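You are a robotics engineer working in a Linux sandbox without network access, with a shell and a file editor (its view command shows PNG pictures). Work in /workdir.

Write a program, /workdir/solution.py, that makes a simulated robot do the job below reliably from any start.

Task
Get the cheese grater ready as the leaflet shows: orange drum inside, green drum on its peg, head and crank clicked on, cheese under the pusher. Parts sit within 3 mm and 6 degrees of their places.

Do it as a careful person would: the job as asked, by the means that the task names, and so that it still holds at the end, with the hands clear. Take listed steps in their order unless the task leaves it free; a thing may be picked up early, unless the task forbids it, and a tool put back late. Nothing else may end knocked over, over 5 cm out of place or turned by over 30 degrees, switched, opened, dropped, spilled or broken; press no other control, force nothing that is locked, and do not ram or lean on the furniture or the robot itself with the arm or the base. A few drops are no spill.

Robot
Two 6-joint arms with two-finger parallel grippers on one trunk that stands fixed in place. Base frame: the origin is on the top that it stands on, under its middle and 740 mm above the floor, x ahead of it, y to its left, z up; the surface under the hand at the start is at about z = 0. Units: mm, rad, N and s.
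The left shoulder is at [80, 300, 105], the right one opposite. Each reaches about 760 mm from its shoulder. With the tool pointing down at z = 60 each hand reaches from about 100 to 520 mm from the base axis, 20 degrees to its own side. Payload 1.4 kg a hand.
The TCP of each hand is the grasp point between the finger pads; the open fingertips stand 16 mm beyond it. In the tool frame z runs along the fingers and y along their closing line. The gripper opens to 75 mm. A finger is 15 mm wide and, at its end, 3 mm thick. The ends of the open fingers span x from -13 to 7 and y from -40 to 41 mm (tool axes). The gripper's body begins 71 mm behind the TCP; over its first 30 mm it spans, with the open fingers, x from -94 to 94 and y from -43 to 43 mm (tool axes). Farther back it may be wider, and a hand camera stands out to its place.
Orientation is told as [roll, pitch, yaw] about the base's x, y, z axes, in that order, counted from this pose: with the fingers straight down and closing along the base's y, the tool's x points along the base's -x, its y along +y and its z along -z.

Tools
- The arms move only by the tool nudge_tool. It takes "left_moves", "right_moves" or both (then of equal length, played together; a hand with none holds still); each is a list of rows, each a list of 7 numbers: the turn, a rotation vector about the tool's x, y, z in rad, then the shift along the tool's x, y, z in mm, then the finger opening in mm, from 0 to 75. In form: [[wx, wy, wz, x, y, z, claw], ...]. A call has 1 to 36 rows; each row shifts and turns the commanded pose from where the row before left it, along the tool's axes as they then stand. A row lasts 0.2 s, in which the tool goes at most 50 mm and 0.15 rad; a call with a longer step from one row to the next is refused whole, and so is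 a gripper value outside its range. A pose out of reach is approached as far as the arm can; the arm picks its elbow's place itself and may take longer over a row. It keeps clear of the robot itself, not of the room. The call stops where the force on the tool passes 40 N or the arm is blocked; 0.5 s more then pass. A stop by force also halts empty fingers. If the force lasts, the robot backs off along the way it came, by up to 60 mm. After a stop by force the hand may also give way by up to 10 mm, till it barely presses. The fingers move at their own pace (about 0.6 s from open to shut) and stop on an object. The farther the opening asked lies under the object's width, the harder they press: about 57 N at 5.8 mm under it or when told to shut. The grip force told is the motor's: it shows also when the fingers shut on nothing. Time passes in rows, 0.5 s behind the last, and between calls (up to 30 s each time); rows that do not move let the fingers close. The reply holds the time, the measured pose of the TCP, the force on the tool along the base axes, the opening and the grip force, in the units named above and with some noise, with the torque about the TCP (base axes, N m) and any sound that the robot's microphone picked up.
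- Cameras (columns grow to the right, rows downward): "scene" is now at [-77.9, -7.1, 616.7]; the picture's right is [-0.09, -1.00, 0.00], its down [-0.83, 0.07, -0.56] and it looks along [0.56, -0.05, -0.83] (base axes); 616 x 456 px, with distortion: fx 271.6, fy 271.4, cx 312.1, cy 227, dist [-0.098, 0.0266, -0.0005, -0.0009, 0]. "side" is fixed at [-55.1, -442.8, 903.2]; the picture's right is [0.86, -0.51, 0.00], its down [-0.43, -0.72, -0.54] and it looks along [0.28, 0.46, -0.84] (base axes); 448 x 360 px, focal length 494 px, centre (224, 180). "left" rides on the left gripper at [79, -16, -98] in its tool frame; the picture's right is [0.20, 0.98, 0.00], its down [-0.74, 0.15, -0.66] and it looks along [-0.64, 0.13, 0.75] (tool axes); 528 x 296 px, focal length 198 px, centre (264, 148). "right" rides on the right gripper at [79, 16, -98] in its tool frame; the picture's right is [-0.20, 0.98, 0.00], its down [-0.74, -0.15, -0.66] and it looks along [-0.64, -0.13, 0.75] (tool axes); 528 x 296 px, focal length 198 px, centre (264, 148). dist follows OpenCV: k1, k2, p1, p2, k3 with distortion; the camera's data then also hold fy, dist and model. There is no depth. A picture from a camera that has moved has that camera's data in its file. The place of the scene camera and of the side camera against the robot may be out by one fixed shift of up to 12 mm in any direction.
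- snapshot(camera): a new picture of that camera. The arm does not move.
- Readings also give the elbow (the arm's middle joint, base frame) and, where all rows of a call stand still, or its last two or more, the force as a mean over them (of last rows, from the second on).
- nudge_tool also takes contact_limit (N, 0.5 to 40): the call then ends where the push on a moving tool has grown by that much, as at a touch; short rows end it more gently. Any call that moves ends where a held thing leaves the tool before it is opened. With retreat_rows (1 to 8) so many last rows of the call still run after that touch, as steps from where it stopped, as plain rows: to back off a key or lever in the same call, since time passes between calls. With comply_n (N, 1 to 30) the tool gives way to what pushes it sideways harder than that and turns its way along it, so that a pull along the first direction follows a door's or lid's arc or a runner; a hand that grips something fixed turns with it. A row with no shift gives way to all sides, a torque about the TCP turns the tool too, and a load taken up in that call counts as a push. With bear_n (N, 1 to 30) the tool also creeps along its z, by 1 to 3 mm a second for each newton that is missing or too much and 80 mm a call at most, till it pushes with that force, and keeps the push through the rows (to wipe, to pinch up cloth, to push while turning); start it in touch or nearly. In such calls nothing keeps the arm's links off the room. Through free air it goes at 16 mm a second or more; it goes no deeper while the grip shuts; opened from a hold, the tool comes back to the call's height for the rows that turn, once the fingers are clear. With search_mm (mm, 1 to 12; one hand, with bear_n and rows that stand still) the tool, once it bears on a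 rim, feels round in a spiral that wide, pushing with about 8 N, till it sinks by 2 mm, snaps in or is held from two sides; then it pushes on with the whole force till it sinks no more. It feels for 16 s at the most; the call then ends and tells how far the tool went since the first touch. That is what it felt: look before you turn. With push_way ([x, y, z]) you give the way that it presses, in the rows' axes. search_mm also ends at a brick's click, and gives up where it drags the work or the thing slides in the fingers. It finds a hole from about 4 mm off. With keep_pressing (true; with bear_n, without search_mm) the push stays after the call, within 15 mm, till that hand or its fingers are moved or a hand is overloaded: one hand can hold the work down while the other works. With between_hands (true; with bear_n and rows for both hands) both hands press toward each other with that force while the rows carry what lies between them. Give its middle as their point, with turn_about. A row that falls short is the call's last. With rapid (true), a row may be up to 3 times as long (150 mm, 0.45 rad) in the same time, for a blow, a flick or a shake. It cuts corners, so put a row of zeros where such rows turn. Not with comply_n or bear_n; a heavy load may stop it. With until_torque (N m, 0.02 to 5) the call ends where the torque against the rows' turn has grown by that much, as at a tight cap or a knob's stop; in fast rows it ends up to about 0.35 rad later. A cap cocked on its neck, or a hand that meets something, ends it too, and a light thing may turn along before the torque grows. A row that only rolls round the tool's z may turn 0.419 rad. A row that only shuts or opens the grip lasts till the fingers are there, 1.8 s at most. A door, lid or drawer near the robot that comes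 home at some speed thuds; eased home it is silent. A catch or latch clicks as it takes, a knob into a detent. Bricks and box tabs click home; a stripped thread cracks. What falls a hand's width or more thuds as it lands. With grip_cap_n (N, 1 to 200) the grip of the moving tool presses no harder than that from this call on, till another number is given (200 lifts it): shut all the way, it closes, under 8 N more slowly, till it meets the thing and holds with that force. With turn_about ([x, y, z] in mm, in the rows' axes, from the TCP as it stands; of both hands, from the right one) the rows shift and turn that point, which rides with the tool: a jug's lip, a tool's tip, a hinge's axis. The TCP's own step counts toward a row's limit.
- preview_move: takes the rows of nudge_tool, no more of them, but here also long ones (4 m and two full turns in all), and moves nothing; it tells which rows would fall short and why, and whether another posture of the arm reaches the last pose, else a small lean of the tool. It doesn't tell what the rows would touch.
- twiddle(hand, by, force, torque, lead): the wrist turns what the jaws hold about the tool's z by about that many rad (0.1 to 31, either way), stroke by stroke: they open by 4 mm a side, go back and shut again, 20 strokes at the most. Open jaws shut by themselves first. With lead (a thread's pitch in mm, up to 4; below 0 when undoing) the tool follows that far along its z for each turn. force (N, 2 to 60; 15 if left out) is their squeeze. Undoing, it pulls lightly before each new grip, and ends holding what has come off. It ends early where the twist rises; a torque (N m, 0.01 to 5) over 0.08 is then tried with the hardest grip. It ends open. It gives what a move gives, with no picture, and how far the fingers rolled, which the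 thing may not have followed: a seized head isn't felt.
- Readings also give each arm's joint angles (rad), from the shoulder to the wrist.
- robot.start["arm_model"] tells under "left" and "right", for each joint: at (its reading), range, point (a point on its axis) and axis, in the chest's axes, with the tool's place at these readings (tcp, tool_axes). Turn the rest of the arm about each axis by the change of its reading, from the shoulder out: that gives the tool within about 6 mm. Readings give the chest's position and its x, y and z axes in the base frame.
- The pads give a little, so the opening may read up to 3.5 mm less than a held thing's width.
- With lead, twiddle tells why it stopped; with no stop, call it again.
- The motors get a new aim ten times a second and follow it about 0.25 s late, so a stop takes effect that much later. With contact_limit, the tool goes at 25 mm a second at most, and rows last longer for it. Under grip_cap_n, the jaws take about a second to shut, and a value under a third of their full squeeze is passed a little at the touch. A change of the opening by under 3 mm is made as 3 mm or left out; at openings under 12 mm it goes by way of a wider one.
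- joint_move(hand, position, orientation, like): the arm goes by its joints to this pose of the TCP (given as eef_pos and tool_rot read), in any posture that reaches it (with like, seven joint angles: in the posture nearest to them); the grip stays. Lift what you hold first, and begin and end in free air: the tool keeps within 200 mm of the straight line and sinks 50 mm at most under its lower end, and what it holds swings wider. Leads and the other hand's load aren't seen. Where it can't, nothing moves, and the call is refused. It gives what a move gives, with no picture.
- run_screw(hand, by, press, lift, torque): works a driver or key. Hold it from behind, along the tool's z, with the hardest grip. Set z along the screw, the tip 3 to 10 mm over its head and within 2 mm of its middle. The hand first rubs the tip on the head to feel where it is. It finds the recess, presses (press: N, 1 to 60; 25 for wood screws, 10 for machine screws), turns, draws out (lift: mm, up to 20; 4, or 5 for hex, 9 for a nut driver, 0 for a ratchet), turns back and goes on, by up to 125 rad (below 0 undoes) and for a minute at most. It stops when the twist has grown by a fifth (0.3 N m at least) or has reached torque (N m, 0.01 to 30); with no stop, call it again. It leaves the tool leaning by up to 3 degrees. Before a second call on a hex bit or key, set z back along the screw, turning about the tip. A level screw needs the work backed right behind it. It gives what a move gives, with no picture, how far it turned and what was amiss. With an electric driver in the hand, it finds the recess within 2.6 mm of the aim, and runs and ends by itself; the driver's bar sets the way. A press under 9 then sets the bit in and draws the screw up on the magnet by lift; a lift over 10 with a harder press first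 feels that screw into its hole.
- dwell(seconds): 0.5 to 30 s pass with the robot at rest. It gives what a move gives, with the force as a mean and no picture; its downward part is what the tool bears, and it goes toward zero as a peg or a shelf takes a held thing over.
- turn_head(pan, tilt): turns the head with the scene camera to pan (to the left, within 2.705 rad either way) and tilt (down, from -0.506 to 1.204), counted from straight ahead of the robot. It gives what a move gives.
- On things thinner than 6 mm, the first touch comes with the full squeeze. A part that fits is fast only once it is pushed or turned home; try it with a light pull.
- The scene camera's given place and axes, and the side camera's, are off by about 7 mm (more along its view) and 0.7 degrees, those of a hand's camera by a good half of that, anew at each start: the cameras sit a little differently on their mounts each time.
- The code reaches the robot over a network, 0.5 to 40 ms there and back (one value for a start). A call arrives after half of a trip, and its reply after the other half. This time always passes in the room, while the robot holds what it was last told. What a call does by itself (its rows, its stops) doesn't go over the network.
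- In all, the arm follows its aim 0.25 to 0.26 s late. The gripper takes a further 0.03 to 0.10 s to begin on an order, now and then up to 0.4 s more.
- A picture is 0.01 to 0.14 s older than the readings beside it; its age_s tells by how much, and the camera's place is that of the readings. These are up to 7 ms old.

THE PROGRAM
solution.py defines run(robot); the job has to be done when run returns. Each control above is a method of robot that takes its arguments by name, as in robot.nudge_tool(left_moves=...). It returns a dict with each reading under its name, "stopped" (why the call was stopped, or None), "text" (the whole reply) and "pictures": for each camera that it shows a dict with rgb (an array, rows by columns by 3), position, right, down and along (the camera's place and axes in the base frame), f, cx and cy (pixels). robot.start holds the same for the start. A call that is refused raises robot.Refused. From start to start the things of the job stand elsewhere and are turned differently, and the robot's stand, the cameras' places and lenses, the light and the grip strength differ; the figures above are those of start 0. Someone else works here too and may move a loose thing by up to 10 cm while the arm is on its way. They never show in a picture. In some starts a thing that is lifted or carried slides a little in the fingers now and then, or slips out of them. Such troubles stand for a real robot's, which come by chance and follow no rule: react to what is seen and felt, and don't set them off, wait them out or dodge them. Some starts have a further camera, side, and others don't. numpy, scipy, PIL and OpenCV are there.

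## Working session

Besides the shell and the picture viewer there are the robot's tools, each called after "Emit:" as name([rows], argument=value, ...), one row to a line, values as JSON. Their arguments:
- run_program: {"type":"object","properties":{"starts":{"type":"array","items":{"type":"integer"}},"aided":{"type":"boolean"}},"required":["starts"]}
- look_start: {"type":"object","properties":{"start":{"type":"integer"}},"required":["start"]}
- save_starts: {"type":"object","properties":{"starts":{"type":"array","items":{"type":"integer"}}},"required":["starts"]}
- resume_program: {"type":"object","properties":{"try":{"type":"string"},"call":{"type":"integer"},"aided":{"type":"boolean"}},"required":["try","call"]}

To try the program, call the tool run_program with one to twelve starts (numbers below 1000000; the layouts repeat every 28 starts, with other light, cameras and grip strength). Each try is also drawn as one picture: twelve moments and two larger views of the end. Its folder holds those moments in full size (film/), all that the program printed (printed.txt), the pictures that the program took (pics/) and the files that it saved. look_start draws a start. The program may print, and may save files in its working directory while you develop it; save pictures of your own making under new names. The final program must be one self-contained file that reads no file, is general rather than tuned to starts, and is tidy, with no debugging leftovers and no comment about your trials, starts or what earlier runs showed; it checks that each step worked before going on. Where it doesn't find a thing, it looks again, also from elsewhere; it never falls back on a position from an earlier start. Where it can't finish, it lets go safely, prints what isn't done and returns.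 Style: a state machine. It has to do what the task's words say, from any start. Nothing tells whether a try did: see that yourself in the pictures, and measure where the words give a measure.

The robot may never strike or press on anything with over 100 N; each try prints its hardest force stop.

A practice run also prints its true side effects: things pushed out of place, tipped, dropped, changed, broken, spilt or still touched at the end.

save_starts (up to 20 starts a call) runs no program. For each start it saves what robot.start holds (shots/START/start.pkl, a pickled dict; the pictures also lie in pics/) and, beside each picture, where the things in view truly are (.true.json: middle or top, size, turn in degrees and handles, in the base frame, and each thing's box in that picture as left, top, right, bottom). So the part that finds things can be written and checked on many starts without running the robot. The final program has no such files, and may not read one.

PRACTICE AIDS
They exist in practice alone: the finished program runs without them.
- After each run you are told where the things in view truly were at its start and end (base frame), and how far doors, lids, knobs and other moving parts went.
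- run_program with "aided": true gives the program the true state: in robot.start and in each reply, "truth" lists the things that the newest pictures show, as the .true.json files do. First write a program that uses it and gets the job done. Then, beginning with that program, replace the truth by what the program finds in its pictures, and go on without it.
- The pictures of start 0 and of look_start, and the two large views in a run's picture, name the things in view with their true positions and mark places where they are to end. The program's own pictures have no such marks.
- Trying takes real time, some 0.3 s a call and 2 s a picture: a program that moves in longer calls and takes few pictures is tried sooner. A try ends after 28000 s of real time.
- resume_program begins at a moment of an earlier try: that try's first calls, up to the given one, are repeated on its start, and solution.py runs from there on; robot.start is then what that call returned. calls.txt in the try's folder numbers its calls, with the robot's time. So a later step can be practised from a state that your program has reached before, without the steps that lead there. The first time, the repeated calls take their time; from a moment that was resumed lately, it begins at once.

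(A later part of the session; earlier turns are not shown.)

Emit:
run_program(starts=[0,1,2,4,7,8,9,12,14,16,20,24], aided=true)

```text
start 0: the program ran to its end; ended at 27 s after 25 calls; force stops 0; side effects: none; picture: runs/017_start0/film.png
truly, at the start (base frame, mm): grater stand middle [312.0, -101.0, 66.0], turned -89.0 degrees; catch cup middle [372.0, 94.0, 41.0], turned -171.0 degrees; coarse drum middle [111.0, 163.0, 28.0], turned -92.0 degrees; fine drum middle [411.0, -242.0, 73.0], turned -91.0 degrees; cheddar cube middle [153.0, -139.0, 18.0], turned -12.0 degrees; food pusher middle [365.0, 246.0, 44.0], turned 110.0 degrees; grater head middle [270.0, 95.0, 83.0], turned -89.0 degrees; grater crank middle [204.0, -303.0, 35.0], turned -27.0 degrees; short beech board middle [332.0, -101.0, 6.0], turned -89.0 degrees; cheese grater leaflet middle [613.0, -153.0, 133.0], turned -88.0 degrees
truly, at the end (base frame, mm): grater stand middle [312.0, -101.0, 66.0], turned -89.0 degrees; catch cup middle [372.0, 94.0, 41.0], turned -171.0 degrees; coarse drum middle [111.0, 163.0, 28.0], turned -92.0 degrees; fine drum middle [411.0, -242.0, 73.0], turned -91.0 degrees; cheddar cube middle [153.0, -139.0, 18.0], turned -12.0 degrees; food pusher middle [365.0, 246.0, 44.0], turned 110.0 degrees; grater head middle [270.0, 95.0, 83.0], turned -89.0 degrees; grater crank middle [204.0, -303.0, 35.0], turned -27.0 degrees

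start 1: the program ran to its end; ended at 27 s after 25 calls; force stops 0; side effects: none; picture: runs/017_start1/film.png
truly, at the start (base frame, mm): grater stand middle [220.0, 24.0, 64.0], turned 105.0 degrees; catch cup middle [401.0, 155.0, 41.0], turned 55.0 degrees; coarse drum middle [196.0, 387.0, 73.0], turned -73.0 degrees; fine drum middle [417.0, 39.0, 73.0], turned 0.0 degrees; cheddar cube middle [175.0, -226.0, 24.0], turned -67.0 degrees; food pusher middle [390.0, 395.0, 44.0], turned -21.0 degrees; grater head middle [225.0, 230.0, 83.0], turned -49.0 degrees; grater crank middle [453.0, -266.0, 35.0], turned 79.0 degrees; short beech board middle [326.0, 48.0, 6.0], turned -88.0 degrees; cheese grater leaflet middle [615.0, 40.0, 133.0], turned -89.0 degrees; long beech board middle [305.0, 75.0, -154.0], turned -90.0 degrees; green napkin middle [423.0, -660.0, 17.0], its own corners [[508.0, -719.0, 3.0], [439.0, -671.0, 1.0], [324.0, -587.0, 1.0], [425.0, -709.0, 40.0]], 19% lying open; red napkin middle [179.0, -669.0, 19.0], its own corners [[229.0, -734.0, 1.0], [243.0, -616.0, 2.0], [156.0, -545.0, 1.0], [120.0, -793.0, 1.0]], 32% lying open
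truly, at the end (base frame, mm): grater stand middle [220.0, 24.0, 64.0], turned 105.0 degrees; catch cup middle [401.0, 155.0, 41.0], turned 55.0 degrees; coarse drum middle [196.0, 387.0, 73.0], turned -73.0 degrees; fine drum middle [417.0, 39.0, 73.0], turned 0.0 degrees; cheddar cube middle [175.0, -226.0, 24.0], turned -67.0 degrees; food pusher middle [390.0, 395.0, 44.0], turned -21.0 degrees; grater head middle [225.0, 230.0, 83.0], turned -49.0 degrees; grater crank middle [453.0, -266.0, 35.0], turned 79.0 degrees

start 2: the program ran to its end; ended at 26 s after 25 calls; force stops 0; side effects: none; picture: runs/017_start2/film.png
truly, at the start (base frame, mm): grater stand middle [264.0, -143.0, 66.0], turned 115.0 degrees; catch cup middle [398.0, 42.0, 41.0], turned -93.0 degrees; coarse drum middle [209.0, 187.0, 73.0], turned 77.0 degrees; fine drum middle [404.0, -335.0, 73.0], turned 35.0 degrees; cheddar cube middle [335.0, -485.0, 30.0], turned 85.0 degrees; food pusher middle [135.0, 46.0, 21.0], turned -83.0 degrees; grater head middle [294.0, 78.0, 83.0], turned -58.0 degrees; grater crank middle [239.0, -331.0, 35.0], turned 90.0 degrees; short beech board middle [319.0, -145.0, 6.0], turned -93.0 degrees; cheese grater leaflet middle [596.0, -154.0, 133.0], turned -90.0 degrees
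truly, at the end (base frame, mm): grater stand middle [264.0, -143.0, 66.0], turned 115.0 degrees; catch cup middle [398.0, 42.0, 41.0], turned -93.0 degrees; coarse drum middle [209.0, 187.0, 73.0], turned 77.0 degrees; fine drum middle [404.0, -335.0, 73.0], turned 35.0 degrees; cheddar cube middle [335.0, -485.0, 30.0], turned 85.0 degrees; food pusher middle [135.0, 46.0, 21.0], turned -83.0 degrees; grater head middle [294.0, 78.0, 83.0], turned -58.0 degrees; grater crank middle [239.0, -331.0, 35.0], turned 90.0 degrees; short beech board middle [319.0, -145.0, 6.0], turned -93.0 degrees

start 4: the program ran to its end; ended at 26 s after 25 calls; force stops 0; side effects: none; picture: runs/017_start4/film.png
truly, at the start (base frame, mm): grater stand middle [181.0, -105.0, 63.0], turned 106.0 degrees; catch cup middle [399.0, 62.0, 41.0], turned 98.0 degrees; coarse drum middle [256.0, 217.0, 73.0], turned -72.0 degrees; fine drum middle [352.0, -311.0, 73.0], turned 144.0 degrees; cheddar cube middle [354.0, -470.0, 30.0], turned 16.0 degrees; food pusher middle [435.0, 225.0, 44.0], turned 169.0 degrees; grater head middle [218.0, 73.0, 83.0], turned -90.0 degrees; grater crank middle [272.0, -464.0, 35.0], turned -81.0 degrees; short beech board middle [329.0, -123.0, 6.0], turned -88.0 degrees; cheese grater leaflet middle [604.0, -139.0, 133.0], turned -92.0 degrees
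truly, at the end (base frame, mm): grater stand middle [181.0, -105.0, 63.0], turned 106.0 degrees; catch cup middle [399.0, 62.0, 41.0], turned 98.0 degrees; coarse drum middle [256.0, 217.0, 73.0], turned -72.0 degrees; fine drum middle [352.0, -311.0, 73.0], turned 144.0 degrees; cheddar cube middle [354.0, -470.0, 30.0], turned 16.0 degrees; food pusher middle [435.0, 225.0, 44.0], turned 169.0 degrees; grater head middle [218.0, 73.0, 83.0], turned -90.0 degrees; grater crank middle [272.0, -464.0, 35.0], turned -81.0 degrees; short beech board middle [329.0, -123.0, 6.0], turned -88.0 degrees

start 7: the program ran to its end; ended at 27 s after 25 calls; force stops 0; side effects: none; picture: runs/017_start7/film.png
truly, at the start (base frame, mm): grater stand middle [152.0, -135.0, 63.0], turned 3.0 degrees; catch cup middle [372.0, -53.0, 41.0], turned -13.0 degrees; coarse drum middle [158.0, 209.0, 73.0], turned 91.0 degrees; fine drum middle [355.0, -192.0, 73.0], turned 54.0 degrees; cheddar cube middle [250.0, -264.0, 30.0], turned 33.0 degrees; food pusher middle [246.0, 46.0, 44.0], turned 3.0 degrees; grater head middle [152.0, 113.0, 83.0], turned 73.0 degrees; grater crank middle [160.0, -384.0, 35.0], turned 19.0 degrees; short beech board middle [279.0, -89.0, 6.0], turned -88.0 degrees; cheese grater leaflet middle [567.0, -84.0, 133.0], turned -89.0 degrees
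truly, at the end (base frame, mm): grater stand middle [152.0, -135.0, 63.0], turned 3.0 degrees; catch cup middle [372.0, -53.0, 41.0], turned -13.0 degrees; coarse drum middle [158.0, 209.0, 73.0], turned 91.0 degrees; fine drum middle [355.0, -192.0, 73.0], turned 54.0 degrees; cheddar cube middle [250.0, -264.0, 30.0], turned 33.0 degrees; food pusher middle [246.0, 46.0, 44.0], turned 3.0 degrees; grater head middle [152.0, 113.0, 83.0], turned 73.0 degrees; grater crank middle [160.0, -384.0, 35.0], turned 19.0 degrees; short beech board middle [279.0, -89.0, 6.0], turned -88.0 degrees

start 8: the program ran to its end; ended at 27 s after 25 calls; force stops 0; side effects: none; picture: runs/017_start8/film.png
truly, at the start (base frame, mm): grater stand middle [223.0, -158.0, 66.0], turned 91.0 degrees; catch cup middle [353.0, 28.0, 41.0], turned -92.0 degrees; coarse drum middle [270.0, 176.0, 73.0], turned 160.0 degrees; fine drum middle [334.0, -338.0, 73.0], turned -102.0 degrees; cheddar cube middle [289.0, -538.0, 25.0], turned -140.0 degrees; food pusher middle [244.0, 67.0, 44.0], turned -79.0 degrees; grater head middle [537.0, 148.0, 43.0], turned 116.0 degrees; grater crank middle [228.0, -343.0, 35.0], turned -65.0 degrees; cheese grater leaflet middle [547.0, -178.0, 133.0], turned -91.0 degrees; short beech board middle [277.0, -159.0, 6.0], turned -92.0 degrees
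truly, at the end (base frame, mm): grater stand middle [223.0, -158.0, 66.0], turned 91.0 degrees; catch cup middle [353.0, 28.0, 41.0], turned -92.0 degrees; coarse drum middle [270.0, 176.0, 73.0], turned 160.0 degrees; fine drum middle [334.0, -338.0, 73.0], turned -102.0 degrees; cheddar cube middle [289.0, -538.0, 25.0], turned -140.0 degrees; food pusher middle [244.0, 67.0, 44.0], turned -79.0 degrees; grater head middle [537.0, 148.0, 43.0], turned 116.0 degrees; grater crank middle [228.0, -343.0, 35.0], turned -65.0 degrees; short beech board middle [277.0, -159.0, 6.0], turned -92.0 degrees

start 9: the program ran to its end; ended at 26 s after 25 calls; force stops 0; side effects: none; picture: runs/017_start9/film.png
truly, at the start (base frame, mm): grater stand middle [204.0, -89.0, 64.0], turned -4.0 degrees; catch cup middle [401.0, 147.0, 41.0], turned -90.0 degrees; coarse drum middle [324.0, 402.0, 28.0], turned 171.0 degrees; fine drum middle [373.0, -205.0, 73.0], turned -26.0 degrees; cheddar cube middle [413.0, -322.0, 30.0], turned 63.0 degrees; food pusher middle [145.0, 270.0, 21.0], turned -153.0 degrees; grater head middle [271.0, 154.0, 83.0], turned -90.0 degrees; grater crank middle [257.0, -363.0, 35.0], turned -118.0 degrees; short beech board middle [331.0, -43.0, 6.0], turned -90.0 degrees; cheese grater leaflet middle [589.0, 21.0, 133.0], turned -92.0 degrees
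truly, at the end (base frame, mm): grater stand middle [204.0, -89.0, 64.0], turned -4.0 degrees; catch cup middle [401.0, 147.0, 41.0], turned -90.0 degrees; coarse drum middle [324.0, 402.0, 28.0], turned 171.0 degrees; fine drum middle [373.0, -205.0, 73.0], turned -26.0 degrees; cheddar cube middle [413.0, -322.0, 30.0], turned 63.0 degrees; food pusher middle [145.0, 270.0, 21.0], turned -153.0 degrees; grater head middle [271.0, 154.0, 83.0], turned -90.0 degrees; grater crank middle [257.0, -363.0, 35.0], turned -118.0 degrees

start 12: the program ran to its end; ended at 27 s after 25 calls; force stops 0; side effects: none; picture: runs/017_start12/film.png
truly, at the start (base frame, mm): grater stand middle [191.0, -60.0, 63.0], turned 173.0 degrees; catch cup middle [418.0, 66.0, 41.0], turned -24.0 degrees; coarse drum middle [222.0, 372.0, 73.0], turned 162.0 degrees; fine drum middle [442.0, -139.0, 73.0], turned -10.0 degrees; cheddar cube middle [406.0, -269.0, 30.0], turned -151.0 degrees; food pusher middle [410.0, 485.0, 21.0], turned 163.0 degrees; grater head middle [302.0, 115.0, 83.0], turned 5.0 degrees; grater crank middle [243.0, -220.0, 35.0], turned -178.0 degrees; short beech board middle [335.0, 75.0, 6.0], turned -90.0 degrees; cheese grater leaflet middle [595.0, 34.0, 133.0], turned -89.0 degrees; green napkin middle [424.0, -660.0, 17.0], its own corners [[508.0, -719.0, 3.0], [439.0, -671.0, 1.0], [324.0, -587.0, 1.0], [425.0, -709.0, 40.0]], 19% lying open; red napkin middle [179.0, -669.0, 19.0], its own corners [[229.0, -734.0, 1.0], [243.0, -616.0, 2.0], [156.0, -545.0, 1.0], [120.0, -793.0, 1.0]], 32% lying open
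truly, at the end (base frame, mm): grater stand middle [191.0, -60.0, 63.0], turned 173.0 degrees; catch cup middle [418.0, 66.0, 41.0], turned -24.0 degrees; coarse drum middle [222.0, 372.0, 73.0], turned 162.0 degrees; fine drum middle [442.0, -139.0, 73.0], turned -10.0 degrees; cheddar cube middle [406.0, -269.0, 30.0], turned -151.0 degrees; food pusher middle [410.0, 485.0, 21.0], turned 163.0 degrees; grater head middle [302.0, 115.0, 83.0], turned 5.0 degrees; grater crank middle [243.0, -220.0, 35.0], turned -178.0 degrees

start 14: the program ran to its end; ended at 26 s after 25 calls; force stops 0; side effects: none; picture: runs/017_start14/film.png
truly, at the start (base frame, mm): grater stand middle [302.0, 14.0, 66.0], turned -3.0 degrees; catch cup middle [405.0, 165.0, 41.0], turned -90.0 degrees; coarse drum middle [560.0, 329.0, 28.0], turned -78.0 degrees; fine drum middle [443.0, -192.0, 73.0], turned 115.0 degrees; cheddar cube middle [225.0, -279.0, 30.0], turned 126.0 degrees; food pusher middle [288.0, 301.0, 44.0], turned 47.0 degrees; grater head middle [275.0, 172.0, 83.0], turned -90.0 degrees; grater crank middle [274.0, -186.0, 35.0], turned -115.0 degrees; short beech board middle [335.0, -25.0, 6.0], turned -90.0 degrees; cheese grater leaflet middle [619.0, -20.0, 133.0], turned -91.0 degrees
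truly, at the end (base frame, mm): grater stand middle [302.0, 14.0, 66.0], turned -3.0 degrees; catch cup middle [405.0, 165.0, 41.0], turned -90.0 degrees; coarse drum middle [560.0, 329.0, 28.0], turned -78.0 degrees; fine drum middle [443.0, -192.0, 73.0], turned 115.0 degrees; cheddar cube middle [225.0, -279.0, 30.0], turned 126.0 degrees; food pusher middle [288.0, 301.0, 44.0], turned 47.0 degrees; grater head middle [275.0, 172.0, 83.0], turned -90.0 degrees; grater crank middle [274.0, -186.0, 35.0], turned -115.0 degrees

start 16: the program ran to its end; ended at 27 s after 25 calls; force stops 0; side effects: none; picture: runs/017_start16/film.png
truly, at the start (base frame, mm): grater stand middle [295.0, -159.0, 66.0], turned 96.0 degrees; catch cup middle [399.0, 32.0, 41.0], turned -100.0 degrees; coarse drum middle [205.0, 308.0, 28.0], turned -159.0 degrees; fine drum middle [451.0, -231.0, 73.0], turned 104.0 degrees; cheddar cube middle [387.0, -399.0, 30.0], turned -125.0 degrees; food pusher middle [343.0, 276.0, 21.0], turned 161.0 degrees; grater head middle [270.0, 127.0, 83.0], turned -15.0 degrees; grater crank middle [192.0, -383.0, 34.0], turned -178.0 degrees; short beech board middle [331.0, -137.0, 6.0], turned -88.0 degrees; cheese grater leaflet middle [610.0, -122.0, 133.0], turned -87.0 degrees
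truly, at the end (base frame, mm): grater stand middle [295.0, -159.0, 66.0], turned 96.0 degrees; catch cup middle [399.0, 32.0, 41.0], turned -100.0 degrees; coarse drum middle [205.0, 308.0, 28.0], turned -159.0 degrees; fine drum middle [451.0, -231.0, 73.0], turned 104.0 degrees; cheddar cube middle [387.0, -399.0, 30.0], turned -125.0 degrees; food pusher middle [343.0, 276.0, 21.0], turned 161.0 degrees; grater head middle [270.0, 127.0, 83.0], turned -15.0 degrees; grater crank middle [192.0, -383.0, 34.0], turned -178.0 degrees; short beech board middle [331.0, -137.0, 6.0], turned -88.0 degrees

start 20: the program ran to its end; ended at 27 s after 25 calls; force stops 0; side effects: none; picture: runs/017_start20/film.png
truly, at the start (base frame, mm): grater stand middle [217.0, -74.0, 64.0], turned -99.0 degrees; catch cup middle [398.0, 181.0, 41.0], turned 78.0 degrees; coarse drum middle [369.0, 339.0, 73.0], turned -149.0 degrees; fine drum middle [407.0, -177.0, 73.0], turned 161.0 degrees; cheddar cube middle [176.0, -233.0, 25.0], turned -44.0 degrees; food pusher middle [446.0, 322.0, 44.0], turned 98.0 degrees; grater head middle [102.0, 128.0, 34.0], turned 87.0 degrees; grater crank middle [262.0, -365.0, 35.0], turned 50.0 degrees; short beech board middle [330.0, -18.0, 6.0], turned -89.0 degrees; cheese grater leaflet middle [616.0, -29.0, 133.0], turned -92.0 degrees
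truly, at the end (base frame, mm): grater stand middle [217.0, -74.0, 64.0], turned -99.0 degrees; catch cup middle [398.0, 181.0, 41.0], turned 78.0 degrees; coarse drum middle [369.0, 339.0, 73.0], turned -149.0 degrees; fine drum middle [407.0, -177.0, 73.0], turned 161.0 degrees; cheddar cube middle [176.0, -233.0, 25.0], turned -44.0 degrees; food pusher middle [446.0, 322.0, 44.0], turned 98.0 degrees; grater head middle [102.0, 128.0, 34.0], turned 87.0 degrees; grater crank middle [262.0, -365.0, 35.0], turned 50.0 degrees

start 24: the program crashed; ended at 26 s after 21 calls; force stops 0; side effects: none; picture: runs/017_start24/film.png
truly, at the start (base frame, mm): grater stand middle [236.0, -193.0, 66.0], turned -178.0 degrees; catch cup middle [336.0, 13.0, 41.0], turned 140.0 degrees; coarse drum middle [184.0, 157.0, 73.0], turned 37.0 degrees; fine drum middle [314.0, -364.0, 73.0], turned -61.0 degrees; cheddar cube middle [346.0, -506.0, 30.0], turned -106.0 degrees; food pusher middle [395.0, 187.0, 44.0], turned 142.0 degrees; grater head middle [182.0, -7.0, 83.0], turned -139.0 degrees; grater crank middle [286.0, -529.0, 35.0], turned -104.0 degrees; cheese grater leaflet middle [568.0, -253.0, 133.0], turned -89.0 degrees; short beech board middle [287.0, -165.0, 6.0], turned -90.0 degrees; long beech board middle [255.0, -175.0, -154.0], turned -90.0 degrees
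truly, at the end (base frame, mm): grater stand middle [236.0, -193.0, 66.0], turned -178.0 degrees; catch cup middle [336.0, 13.0, 41.0], turned 140.0 degrees; coarse drum middle [184.0, 157.0, 73.0], turned 37.0 degrees; fine drum middle [314.0, -364.0, 73.0], turned -61.0 degrees; cheddar cube middle [346.0, -506.0, 30.0], turned -106.0 degrees; food pusher middle [395.0, 187.0, 44.0], turned 142.0 degrees; grater head middle [182.0, -7.0, 83.0], turned -139.0 degrees; grater crank middle [286.0, -529.0, 35.0], turned -104.0 degrees; short beech board middle [287.0, -165.0, 6.0], turned -90.0 degrees
  [21] ROBOT stopped in row 8 (left hand): the arm was blocked (forearm on something outside); the commanded pose is now the measured one []
Traceback (most recent call last):
  File "solution.py", line 631, in run
    b.play({h:[*p,p[-1]] for h,p in P.items()})
    ~~~~~~^^^^^^^^^^^^^^^^^^^^^^^^^^^^^^^^^^^^^
  File "solution.py", line 584, in play
    raise Stopped(reply["stopped"])
<run_path>.Stopped: stopped in row 8 (left hand): the arm was blocked (forearm on something outside); the commanded pose is now the measured one
```

```bash
cd /workdir && ls -la . p dev runs && cat p/00_head.py p/10_geometry.py
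```

```text
.:
total 72
drwxr-xr-x  9 agent agent  4096 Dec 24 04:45 .
drwxr-xr-x 22 root  root   4096 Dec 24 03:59 ..
drwxr-xr-x  2 agent agent  4096 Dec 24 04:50 dev
drwxr-xr-x  2 agent agent  4096 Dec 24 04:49 p
drwxr-xr-x  2 agent agent  4096 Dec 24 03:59 pics
drwxr-xr-x 32 agent agent  4096 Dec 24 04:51 runs
drwxr-xr-x 30 agent agent  4096 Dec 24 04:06 shots
-rw-r--r--  1 agent agent 30090 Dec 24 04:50 solution.py
drwxr-xr-x  2 agent agent  4096 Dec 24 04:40 src
drwxr-xr-x  3 agent agent  4096 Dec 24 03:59 start0

dev:
total 92812
drwxr-xr-x 2 agent agent     4096 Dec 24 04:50 .
drwxr-xr-x 9 agent agent     4096 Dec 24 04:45 ..
-rw-r--r-- 1 agent agent  2795841 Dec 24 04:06 all0.png
-rw-r--r-- 1 agent agent  2754156 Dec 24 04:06 all1.png
-rw-r--r-- 1 agent agent     2991 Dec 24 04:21 ard.py
-rw-r--r-- 1 agent agent      683 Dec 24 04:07 armfit.py
-rw-r--r-- 1 agent agent 85731162 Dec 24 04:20 ba.pkl
-rw-r--r-- 1 agent agent     8821 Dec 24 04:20 ba.py
-rw-r--r-- 1 agent agent     4498 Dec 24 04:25 grip.py
-rw-r--r-- 1 agent agent      499 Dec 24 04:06 layouts.py
-rw-r--r-- 1 agent agent     1234 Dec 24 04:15 lib.py
-rw-r--r-- 1 agent agent     1348 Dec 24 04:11 mont.py
-rw-r--r-- 1 agent agent      832 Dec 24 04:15 ov0.py
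-rw-r--r-- 1 agent agent      217 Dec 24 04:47 plib.py
-rw-r--r-- 1 agent agent      899 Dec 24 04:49 rec.py
-rw-r--r-- 1 agent agent     2464 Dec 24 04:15 shapes.py
-rw-r--r-- 1 agent agent     3122 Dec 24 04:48 survey_opt.py
-rw-r--r-- 1 agent agent     2057 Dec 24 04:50 t.py
-rw-r--r-- 1 agent agent      759 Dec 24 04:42 t2.py
-rw-r--r-- 1 agent agent     1274 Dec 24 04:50 tail_survey.py
-rw-r--r-- 1 agent agent  3211179 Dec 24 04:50 v.png
-rw-r--r-- 1 agent agent   455130 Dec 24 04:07 v2.png

p:
total 48
drwxr-xr-x 2 agent agent  4096 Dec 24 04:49 .
drwxr-xr-x 9 agent agent  4096 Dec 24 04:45 ..
-rw-r--r-- 1 agent agent   491 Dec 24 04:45 00_head.py
-rw-r--r-- 1 agent agent  5580 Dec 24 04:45 10_geometry.py
-rw-r--r-- 1 agent agent 17235 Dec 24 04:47 20_shapes.py
-rw-r--r-- 1 agent agent  4611 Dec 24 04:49 30_body.py

runs:
total 128
drwxr-xr-x 32 agent agent 4096 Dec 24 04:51 .
drwxr-xr-x  9 agent agent 4096 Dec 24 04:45 ..
drwxr-xr-x  3 agent agent 4096 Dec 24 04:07 003_start20
drwxr-xr-x  4 agent agent 4096 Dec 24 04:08 004_start0
drwxr-xr-x  4 agent agent 4096 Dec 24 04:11 005_start0
drwxr-xr-x  4 agent agent 4096 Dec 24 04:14 006_start0
drwxr-xr-x  4 agent agent 4096 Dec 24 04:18 007_start13
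drwxr-xr-x  4 agent agent 4096 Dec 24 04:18 007_start14
drwxr-xr-x  4 agent agent 4096 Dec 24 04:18 007_start26
drwxr-xr-x  4 agent agent 4096 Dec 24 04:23 008_start14
drwxr-xr-x  4 agent agent 4096 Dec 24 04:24 009_start10
drwxr-xr-x  4 agent agent 4096 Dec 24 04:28 010_start13
drwxr-xr-x  4 agent agent 4096 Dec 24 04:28 010_start18
drwxr-xr-x  4 agent agent 4096 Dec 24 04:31 011_start18
drwxr-xr-x  4 agent agent 4096 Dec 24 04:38 012_start18
drwxr-xr-x  4 agent agent 4096 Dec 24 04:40 013_start18
drwxr-xr-x  4 agent agent 4096 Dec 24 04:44 014_start22
drwxr-xr-x  4 agent agent 4096 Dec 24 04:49 015_start19
drwxr-xr-x  4 agent agent 4096 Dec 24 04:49 015_start8
drwxr-xr-x  4 agent agent 4096 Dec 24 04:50 016_start19
drwxr-xr-x  4 agent agent 4096 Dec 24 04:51 017_start0
drwxr-xr-x  4 agent agent 4096 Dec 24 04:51 017_start1
drwxr-xr-x  4 agent agent 4096 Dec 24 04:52 017_start12
drwxr-xr-x  4 agent agent 4096 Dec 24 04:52 017_start14
drwxr-xr-x  4 agent agent 4096 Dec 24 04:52 017_start16
drwxr-xr-x  4 agent agent 4096 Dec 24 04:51 017_start2
drwxr-xr-x  4 agent agent 4096 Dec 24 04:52 017_start20
drwxr-xr-x  4 agent agent 4096 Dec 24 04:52 017_start24
drwxr-xr-x  4 agent agent 4096 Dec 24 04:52 017_start4
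drwxr-xr-x  4 agent agent 4096 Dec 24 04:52 017_start7
drwxr-xr-x  4 agent agent 4096 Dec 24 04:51 017_start8
drwxr-xr-x  4 agent agent 4096 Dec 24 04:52 017_start9
"""Sets up the rotary cheese grater with two arms.

The parts' shapes are fitted to the camera pictures, together with the arms' own errors. A planner picks hands, grips and
paths, and a state machine works through the leaflet's steps, looking at the result of each before it goes on.
Units are mm, rad and N; a pose is a 4 x 4 matrix.
"""

import math
from collections import namedtuple

import cv2
import numpy as np
from scipy import ndimage
from scipy.spatial.transform import Rotation

# ---------------------------------------------------------------- geometry

X, Y, Z = np.eye(3)
SAME = np.eye(4)
DEG = math.pi / 180


def norm(v):
    return np.linalg.norm(v, axis=-1)


def unit(v):
    v = np.asarray(v, float)
    return v / (norm(v)[..., None] + 1e-12)


def shift(*offset):
    offset = np.asarray(offset if len(offset) == 3 else offset[0], float)
    T = np.tile(SAME, offset.shape[:-1] + (1, 1))
    T[..., :3, 3] = offset
    return T


def turn(axis, angle):
    """Turn (or array of turns) about the x, y or z axis."""
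    i = ("xyz".index(axis) + 1) % 3
    j = (i + 1) % 3
    T = np.tile(SAME, np.shape(angle) + (1, 1))
    T[..., i, i] = T[..., j, j] = np.cos(angle)
    T[..., j, i] = np.sin(angle)
    T[..., i, j] = -T[..., j, i]
    return T


def all_round(n):
    return turn("z", np.arange(n) * 2 * math.pi / n)


def inv(T):
    return np.linalg.inv(T)


def apply(T, points):
    """Points (3 or n x 3) taken through a pose or through each of an array of poses."""
    points = np.asarray(points, float)
    if points.ndim == 1:
        return T[..., :3, :3] @ points + T[..., :3, 3]
    return points @ np.swapaxes(T[..., :3, :3], -1, -2) + T[..., None, :3, 3]


def from_step(step):
    """Pose of a rotation vector and a shift."""
    T = shift(step[3:])
    T[:3, :3] = cv2.Rodrigues(np.array(step[:3], float))[0]
    return T


def to_step(T):
    return np.concatenate([Rotation.from_matrix(T[..., :3, :3]).as_rotvec(), T[..., :3, 3]], axis=-1)


def aligning(a, b):
    """The least turn that takes direction a to direction b."""
    return from_step([*(unit(np.cross(a, b)) * angle_between(a, b)), 0, 0, 0])


def angle_between(a, b):
    return np.arctan2(norm(np.cross(a, b)), np.sum(np.multiply(a, b), axis=-1))


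def about(point, T):
    return shift(point) @ T @ shift(-np.asarray(point))


def twists(T):
    """Rows: how space moves (spin, speed at the origin) for unit turns about and shifts along the axes of T."""
    axes = T[:3, :3].T
    return np.block([[axes, np.cross(T[:3, 3], axes)], [np.zeros((3, 3)), axes]])


def heading(T):
    return math.atan2(T[1, 0], T[0, 0])


def wrap(angle):
    return (angle + math.pi) % (2 * math.pi) - math.pi


def grid(*axes):
    return np.stack(np.meshgrid(*axes, indexing="ij"), axis=-1).reshape(-1, len(axes)).astype(float)


# ---------------------------------------------------------------- arm kinematics

HANDS = ("left", "right")
OTHER = {"left": "right", "right": "left"}
SIDE = {"left": 1.0, "right": -1.0}
BASE = {hand: shift(60, 300 * side, 0) for hand, side in SIDE.items()}
TOOL_DOWN = turn("y", math.pi)
SHOULDER, UPPER_ARM, FOREARM, WRIST_LINK, WRIST_TO_TCP = (20, 0, 105), 264, (245, 0, 60), 74, (44, 0, 166.3)
JOINT_AXES = (2, 1, 1, 1, 0, 2)
JOINT_LOW = np.array([-2.583, -1.535, 0.42, -1.535, -1.44, -2.059])
JOINT_HIGH = np.array([2.583, 2.059, 3.054, 1.535, 1.44, 2.059])


def joints_from_reading(hand, angles):
    s = SIDE[hand]
    return np.array([-s * angles[0], angles[1], angles[3], angles[4], s * (angles[5] - math.pi / 2), s * angles[6]])


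def link_frames(hand, q):
    """Frames of turret, upper arm, forearm, wrist link, wrist housing and tool."""
    turret = BASE[hand] @ turn("z", q[..., 0])
    upper = turret @ shift(SHOULDER) @ turn("y", q[..., 1])
    fore = upper @ shift(0, 0, UPPER_ARM) @ turn("y", q[..., 2] - math.pi / 2)
    link = fore @ shift(FOREARM) @ turn("y", q[..., 3] - math.pi / 2)
    housing = link @ shift(0, 0, -WRIST_LINK) @ turn("x", q[..., 4])
    tool = housing @ turn("z", q[..., 5]) @ (TOOL_DOWN @ shift(WRIST_TO_TCP))
    return turret, upper, fore, link, housing, tool


def forward(hand, q):
    return link_frames(hand, q)[-1]


def joint_twists(hand, q):
    frames = link_frames(hand, q)
    return np.array([twists(frames[min(j, 4)])[axis] for j, axis in enumerate(JOINT_AXES)])


def joint_torques(hand, q, force, point):
    """What a force at a point does at each joint, in N m."""
    return joint_twists(hand, q) @ np.r_[np.cross(point, force), force] / 1000


def joint_room(q):
    return np.minimum(q - JOINT_LOW, JOINT_HIGH - q).min(axis=-1)


def inverse(hand, T):
    """Joint angles for tool poses; joint_room of them is negative where a pose is out of reach."""
    wrist = apply(T, -np.array(WRIST_TO_TCP)) - BASE[hand][:3, 3]
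    yaw = np.arctan2(wrist[..., 1], wrist[..., 0])
    M = turn("z", -yaw) @ T @ TOOL_DOWN
    pitch, roll = np.arctan2(M[..., 0, 2], M[..., 2, 2]), np.arctan2(M[..., 1, 0], M[..., 1, 1])
    lean = np.arcsin(np.clip(-M[..., 1, 2], -1, 1))
    out = np.hypot(wrist[..., 0], wrist[..., 1]) - SHOULDER[0] + WRIST_LINK * np.sin(pitch)
    up = wrist[..., 2] - SHOULDER[2] + WRIST_LINK * np.cos(pitch)
    fore = norm(FOREARM)
    bend = np.arccos(np.clip((out ** 2 + up ** 2 - UPPER_ARM ** 2 - fore ** 2) / (2 * UPPER_ARM * fore), -1, 1))
    shoulder = np.arctan2(out, up) - np.arctan2(fore * np.sin(bend), UPPER_ARM + fore * np.cos(bend))
    elbow = bend + math.atan2(FOREARM[2], FOREARM[0])
    return np.stack([yaw, shoulder, elbow, wrap(pitch + math.pi - shoulder - elbow), lean, roll], axis=-1)


def own_weight_torques(hand, q):
    masses = ((1, 1.2, (0, 0, 130)), (2, 1.0, (120, 0, 50)), (3, 0.45, (0, 0, -50)), (4, 0.4, (0, 0, 0)),
              (5, 0.7, (-35, 0, -95)))
    frames, axes, total = link_frames(hand, q), joint_twists(hand, q), np.zeros(6)
    for link, kg, centre in masses:
        weight = -9.81 * kg * Z
        total[:link + 1] += axes[:link + 1] @ np.r_[np.cross(apply(frames[link], centre), weight), weight] / 1000
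    return total
```

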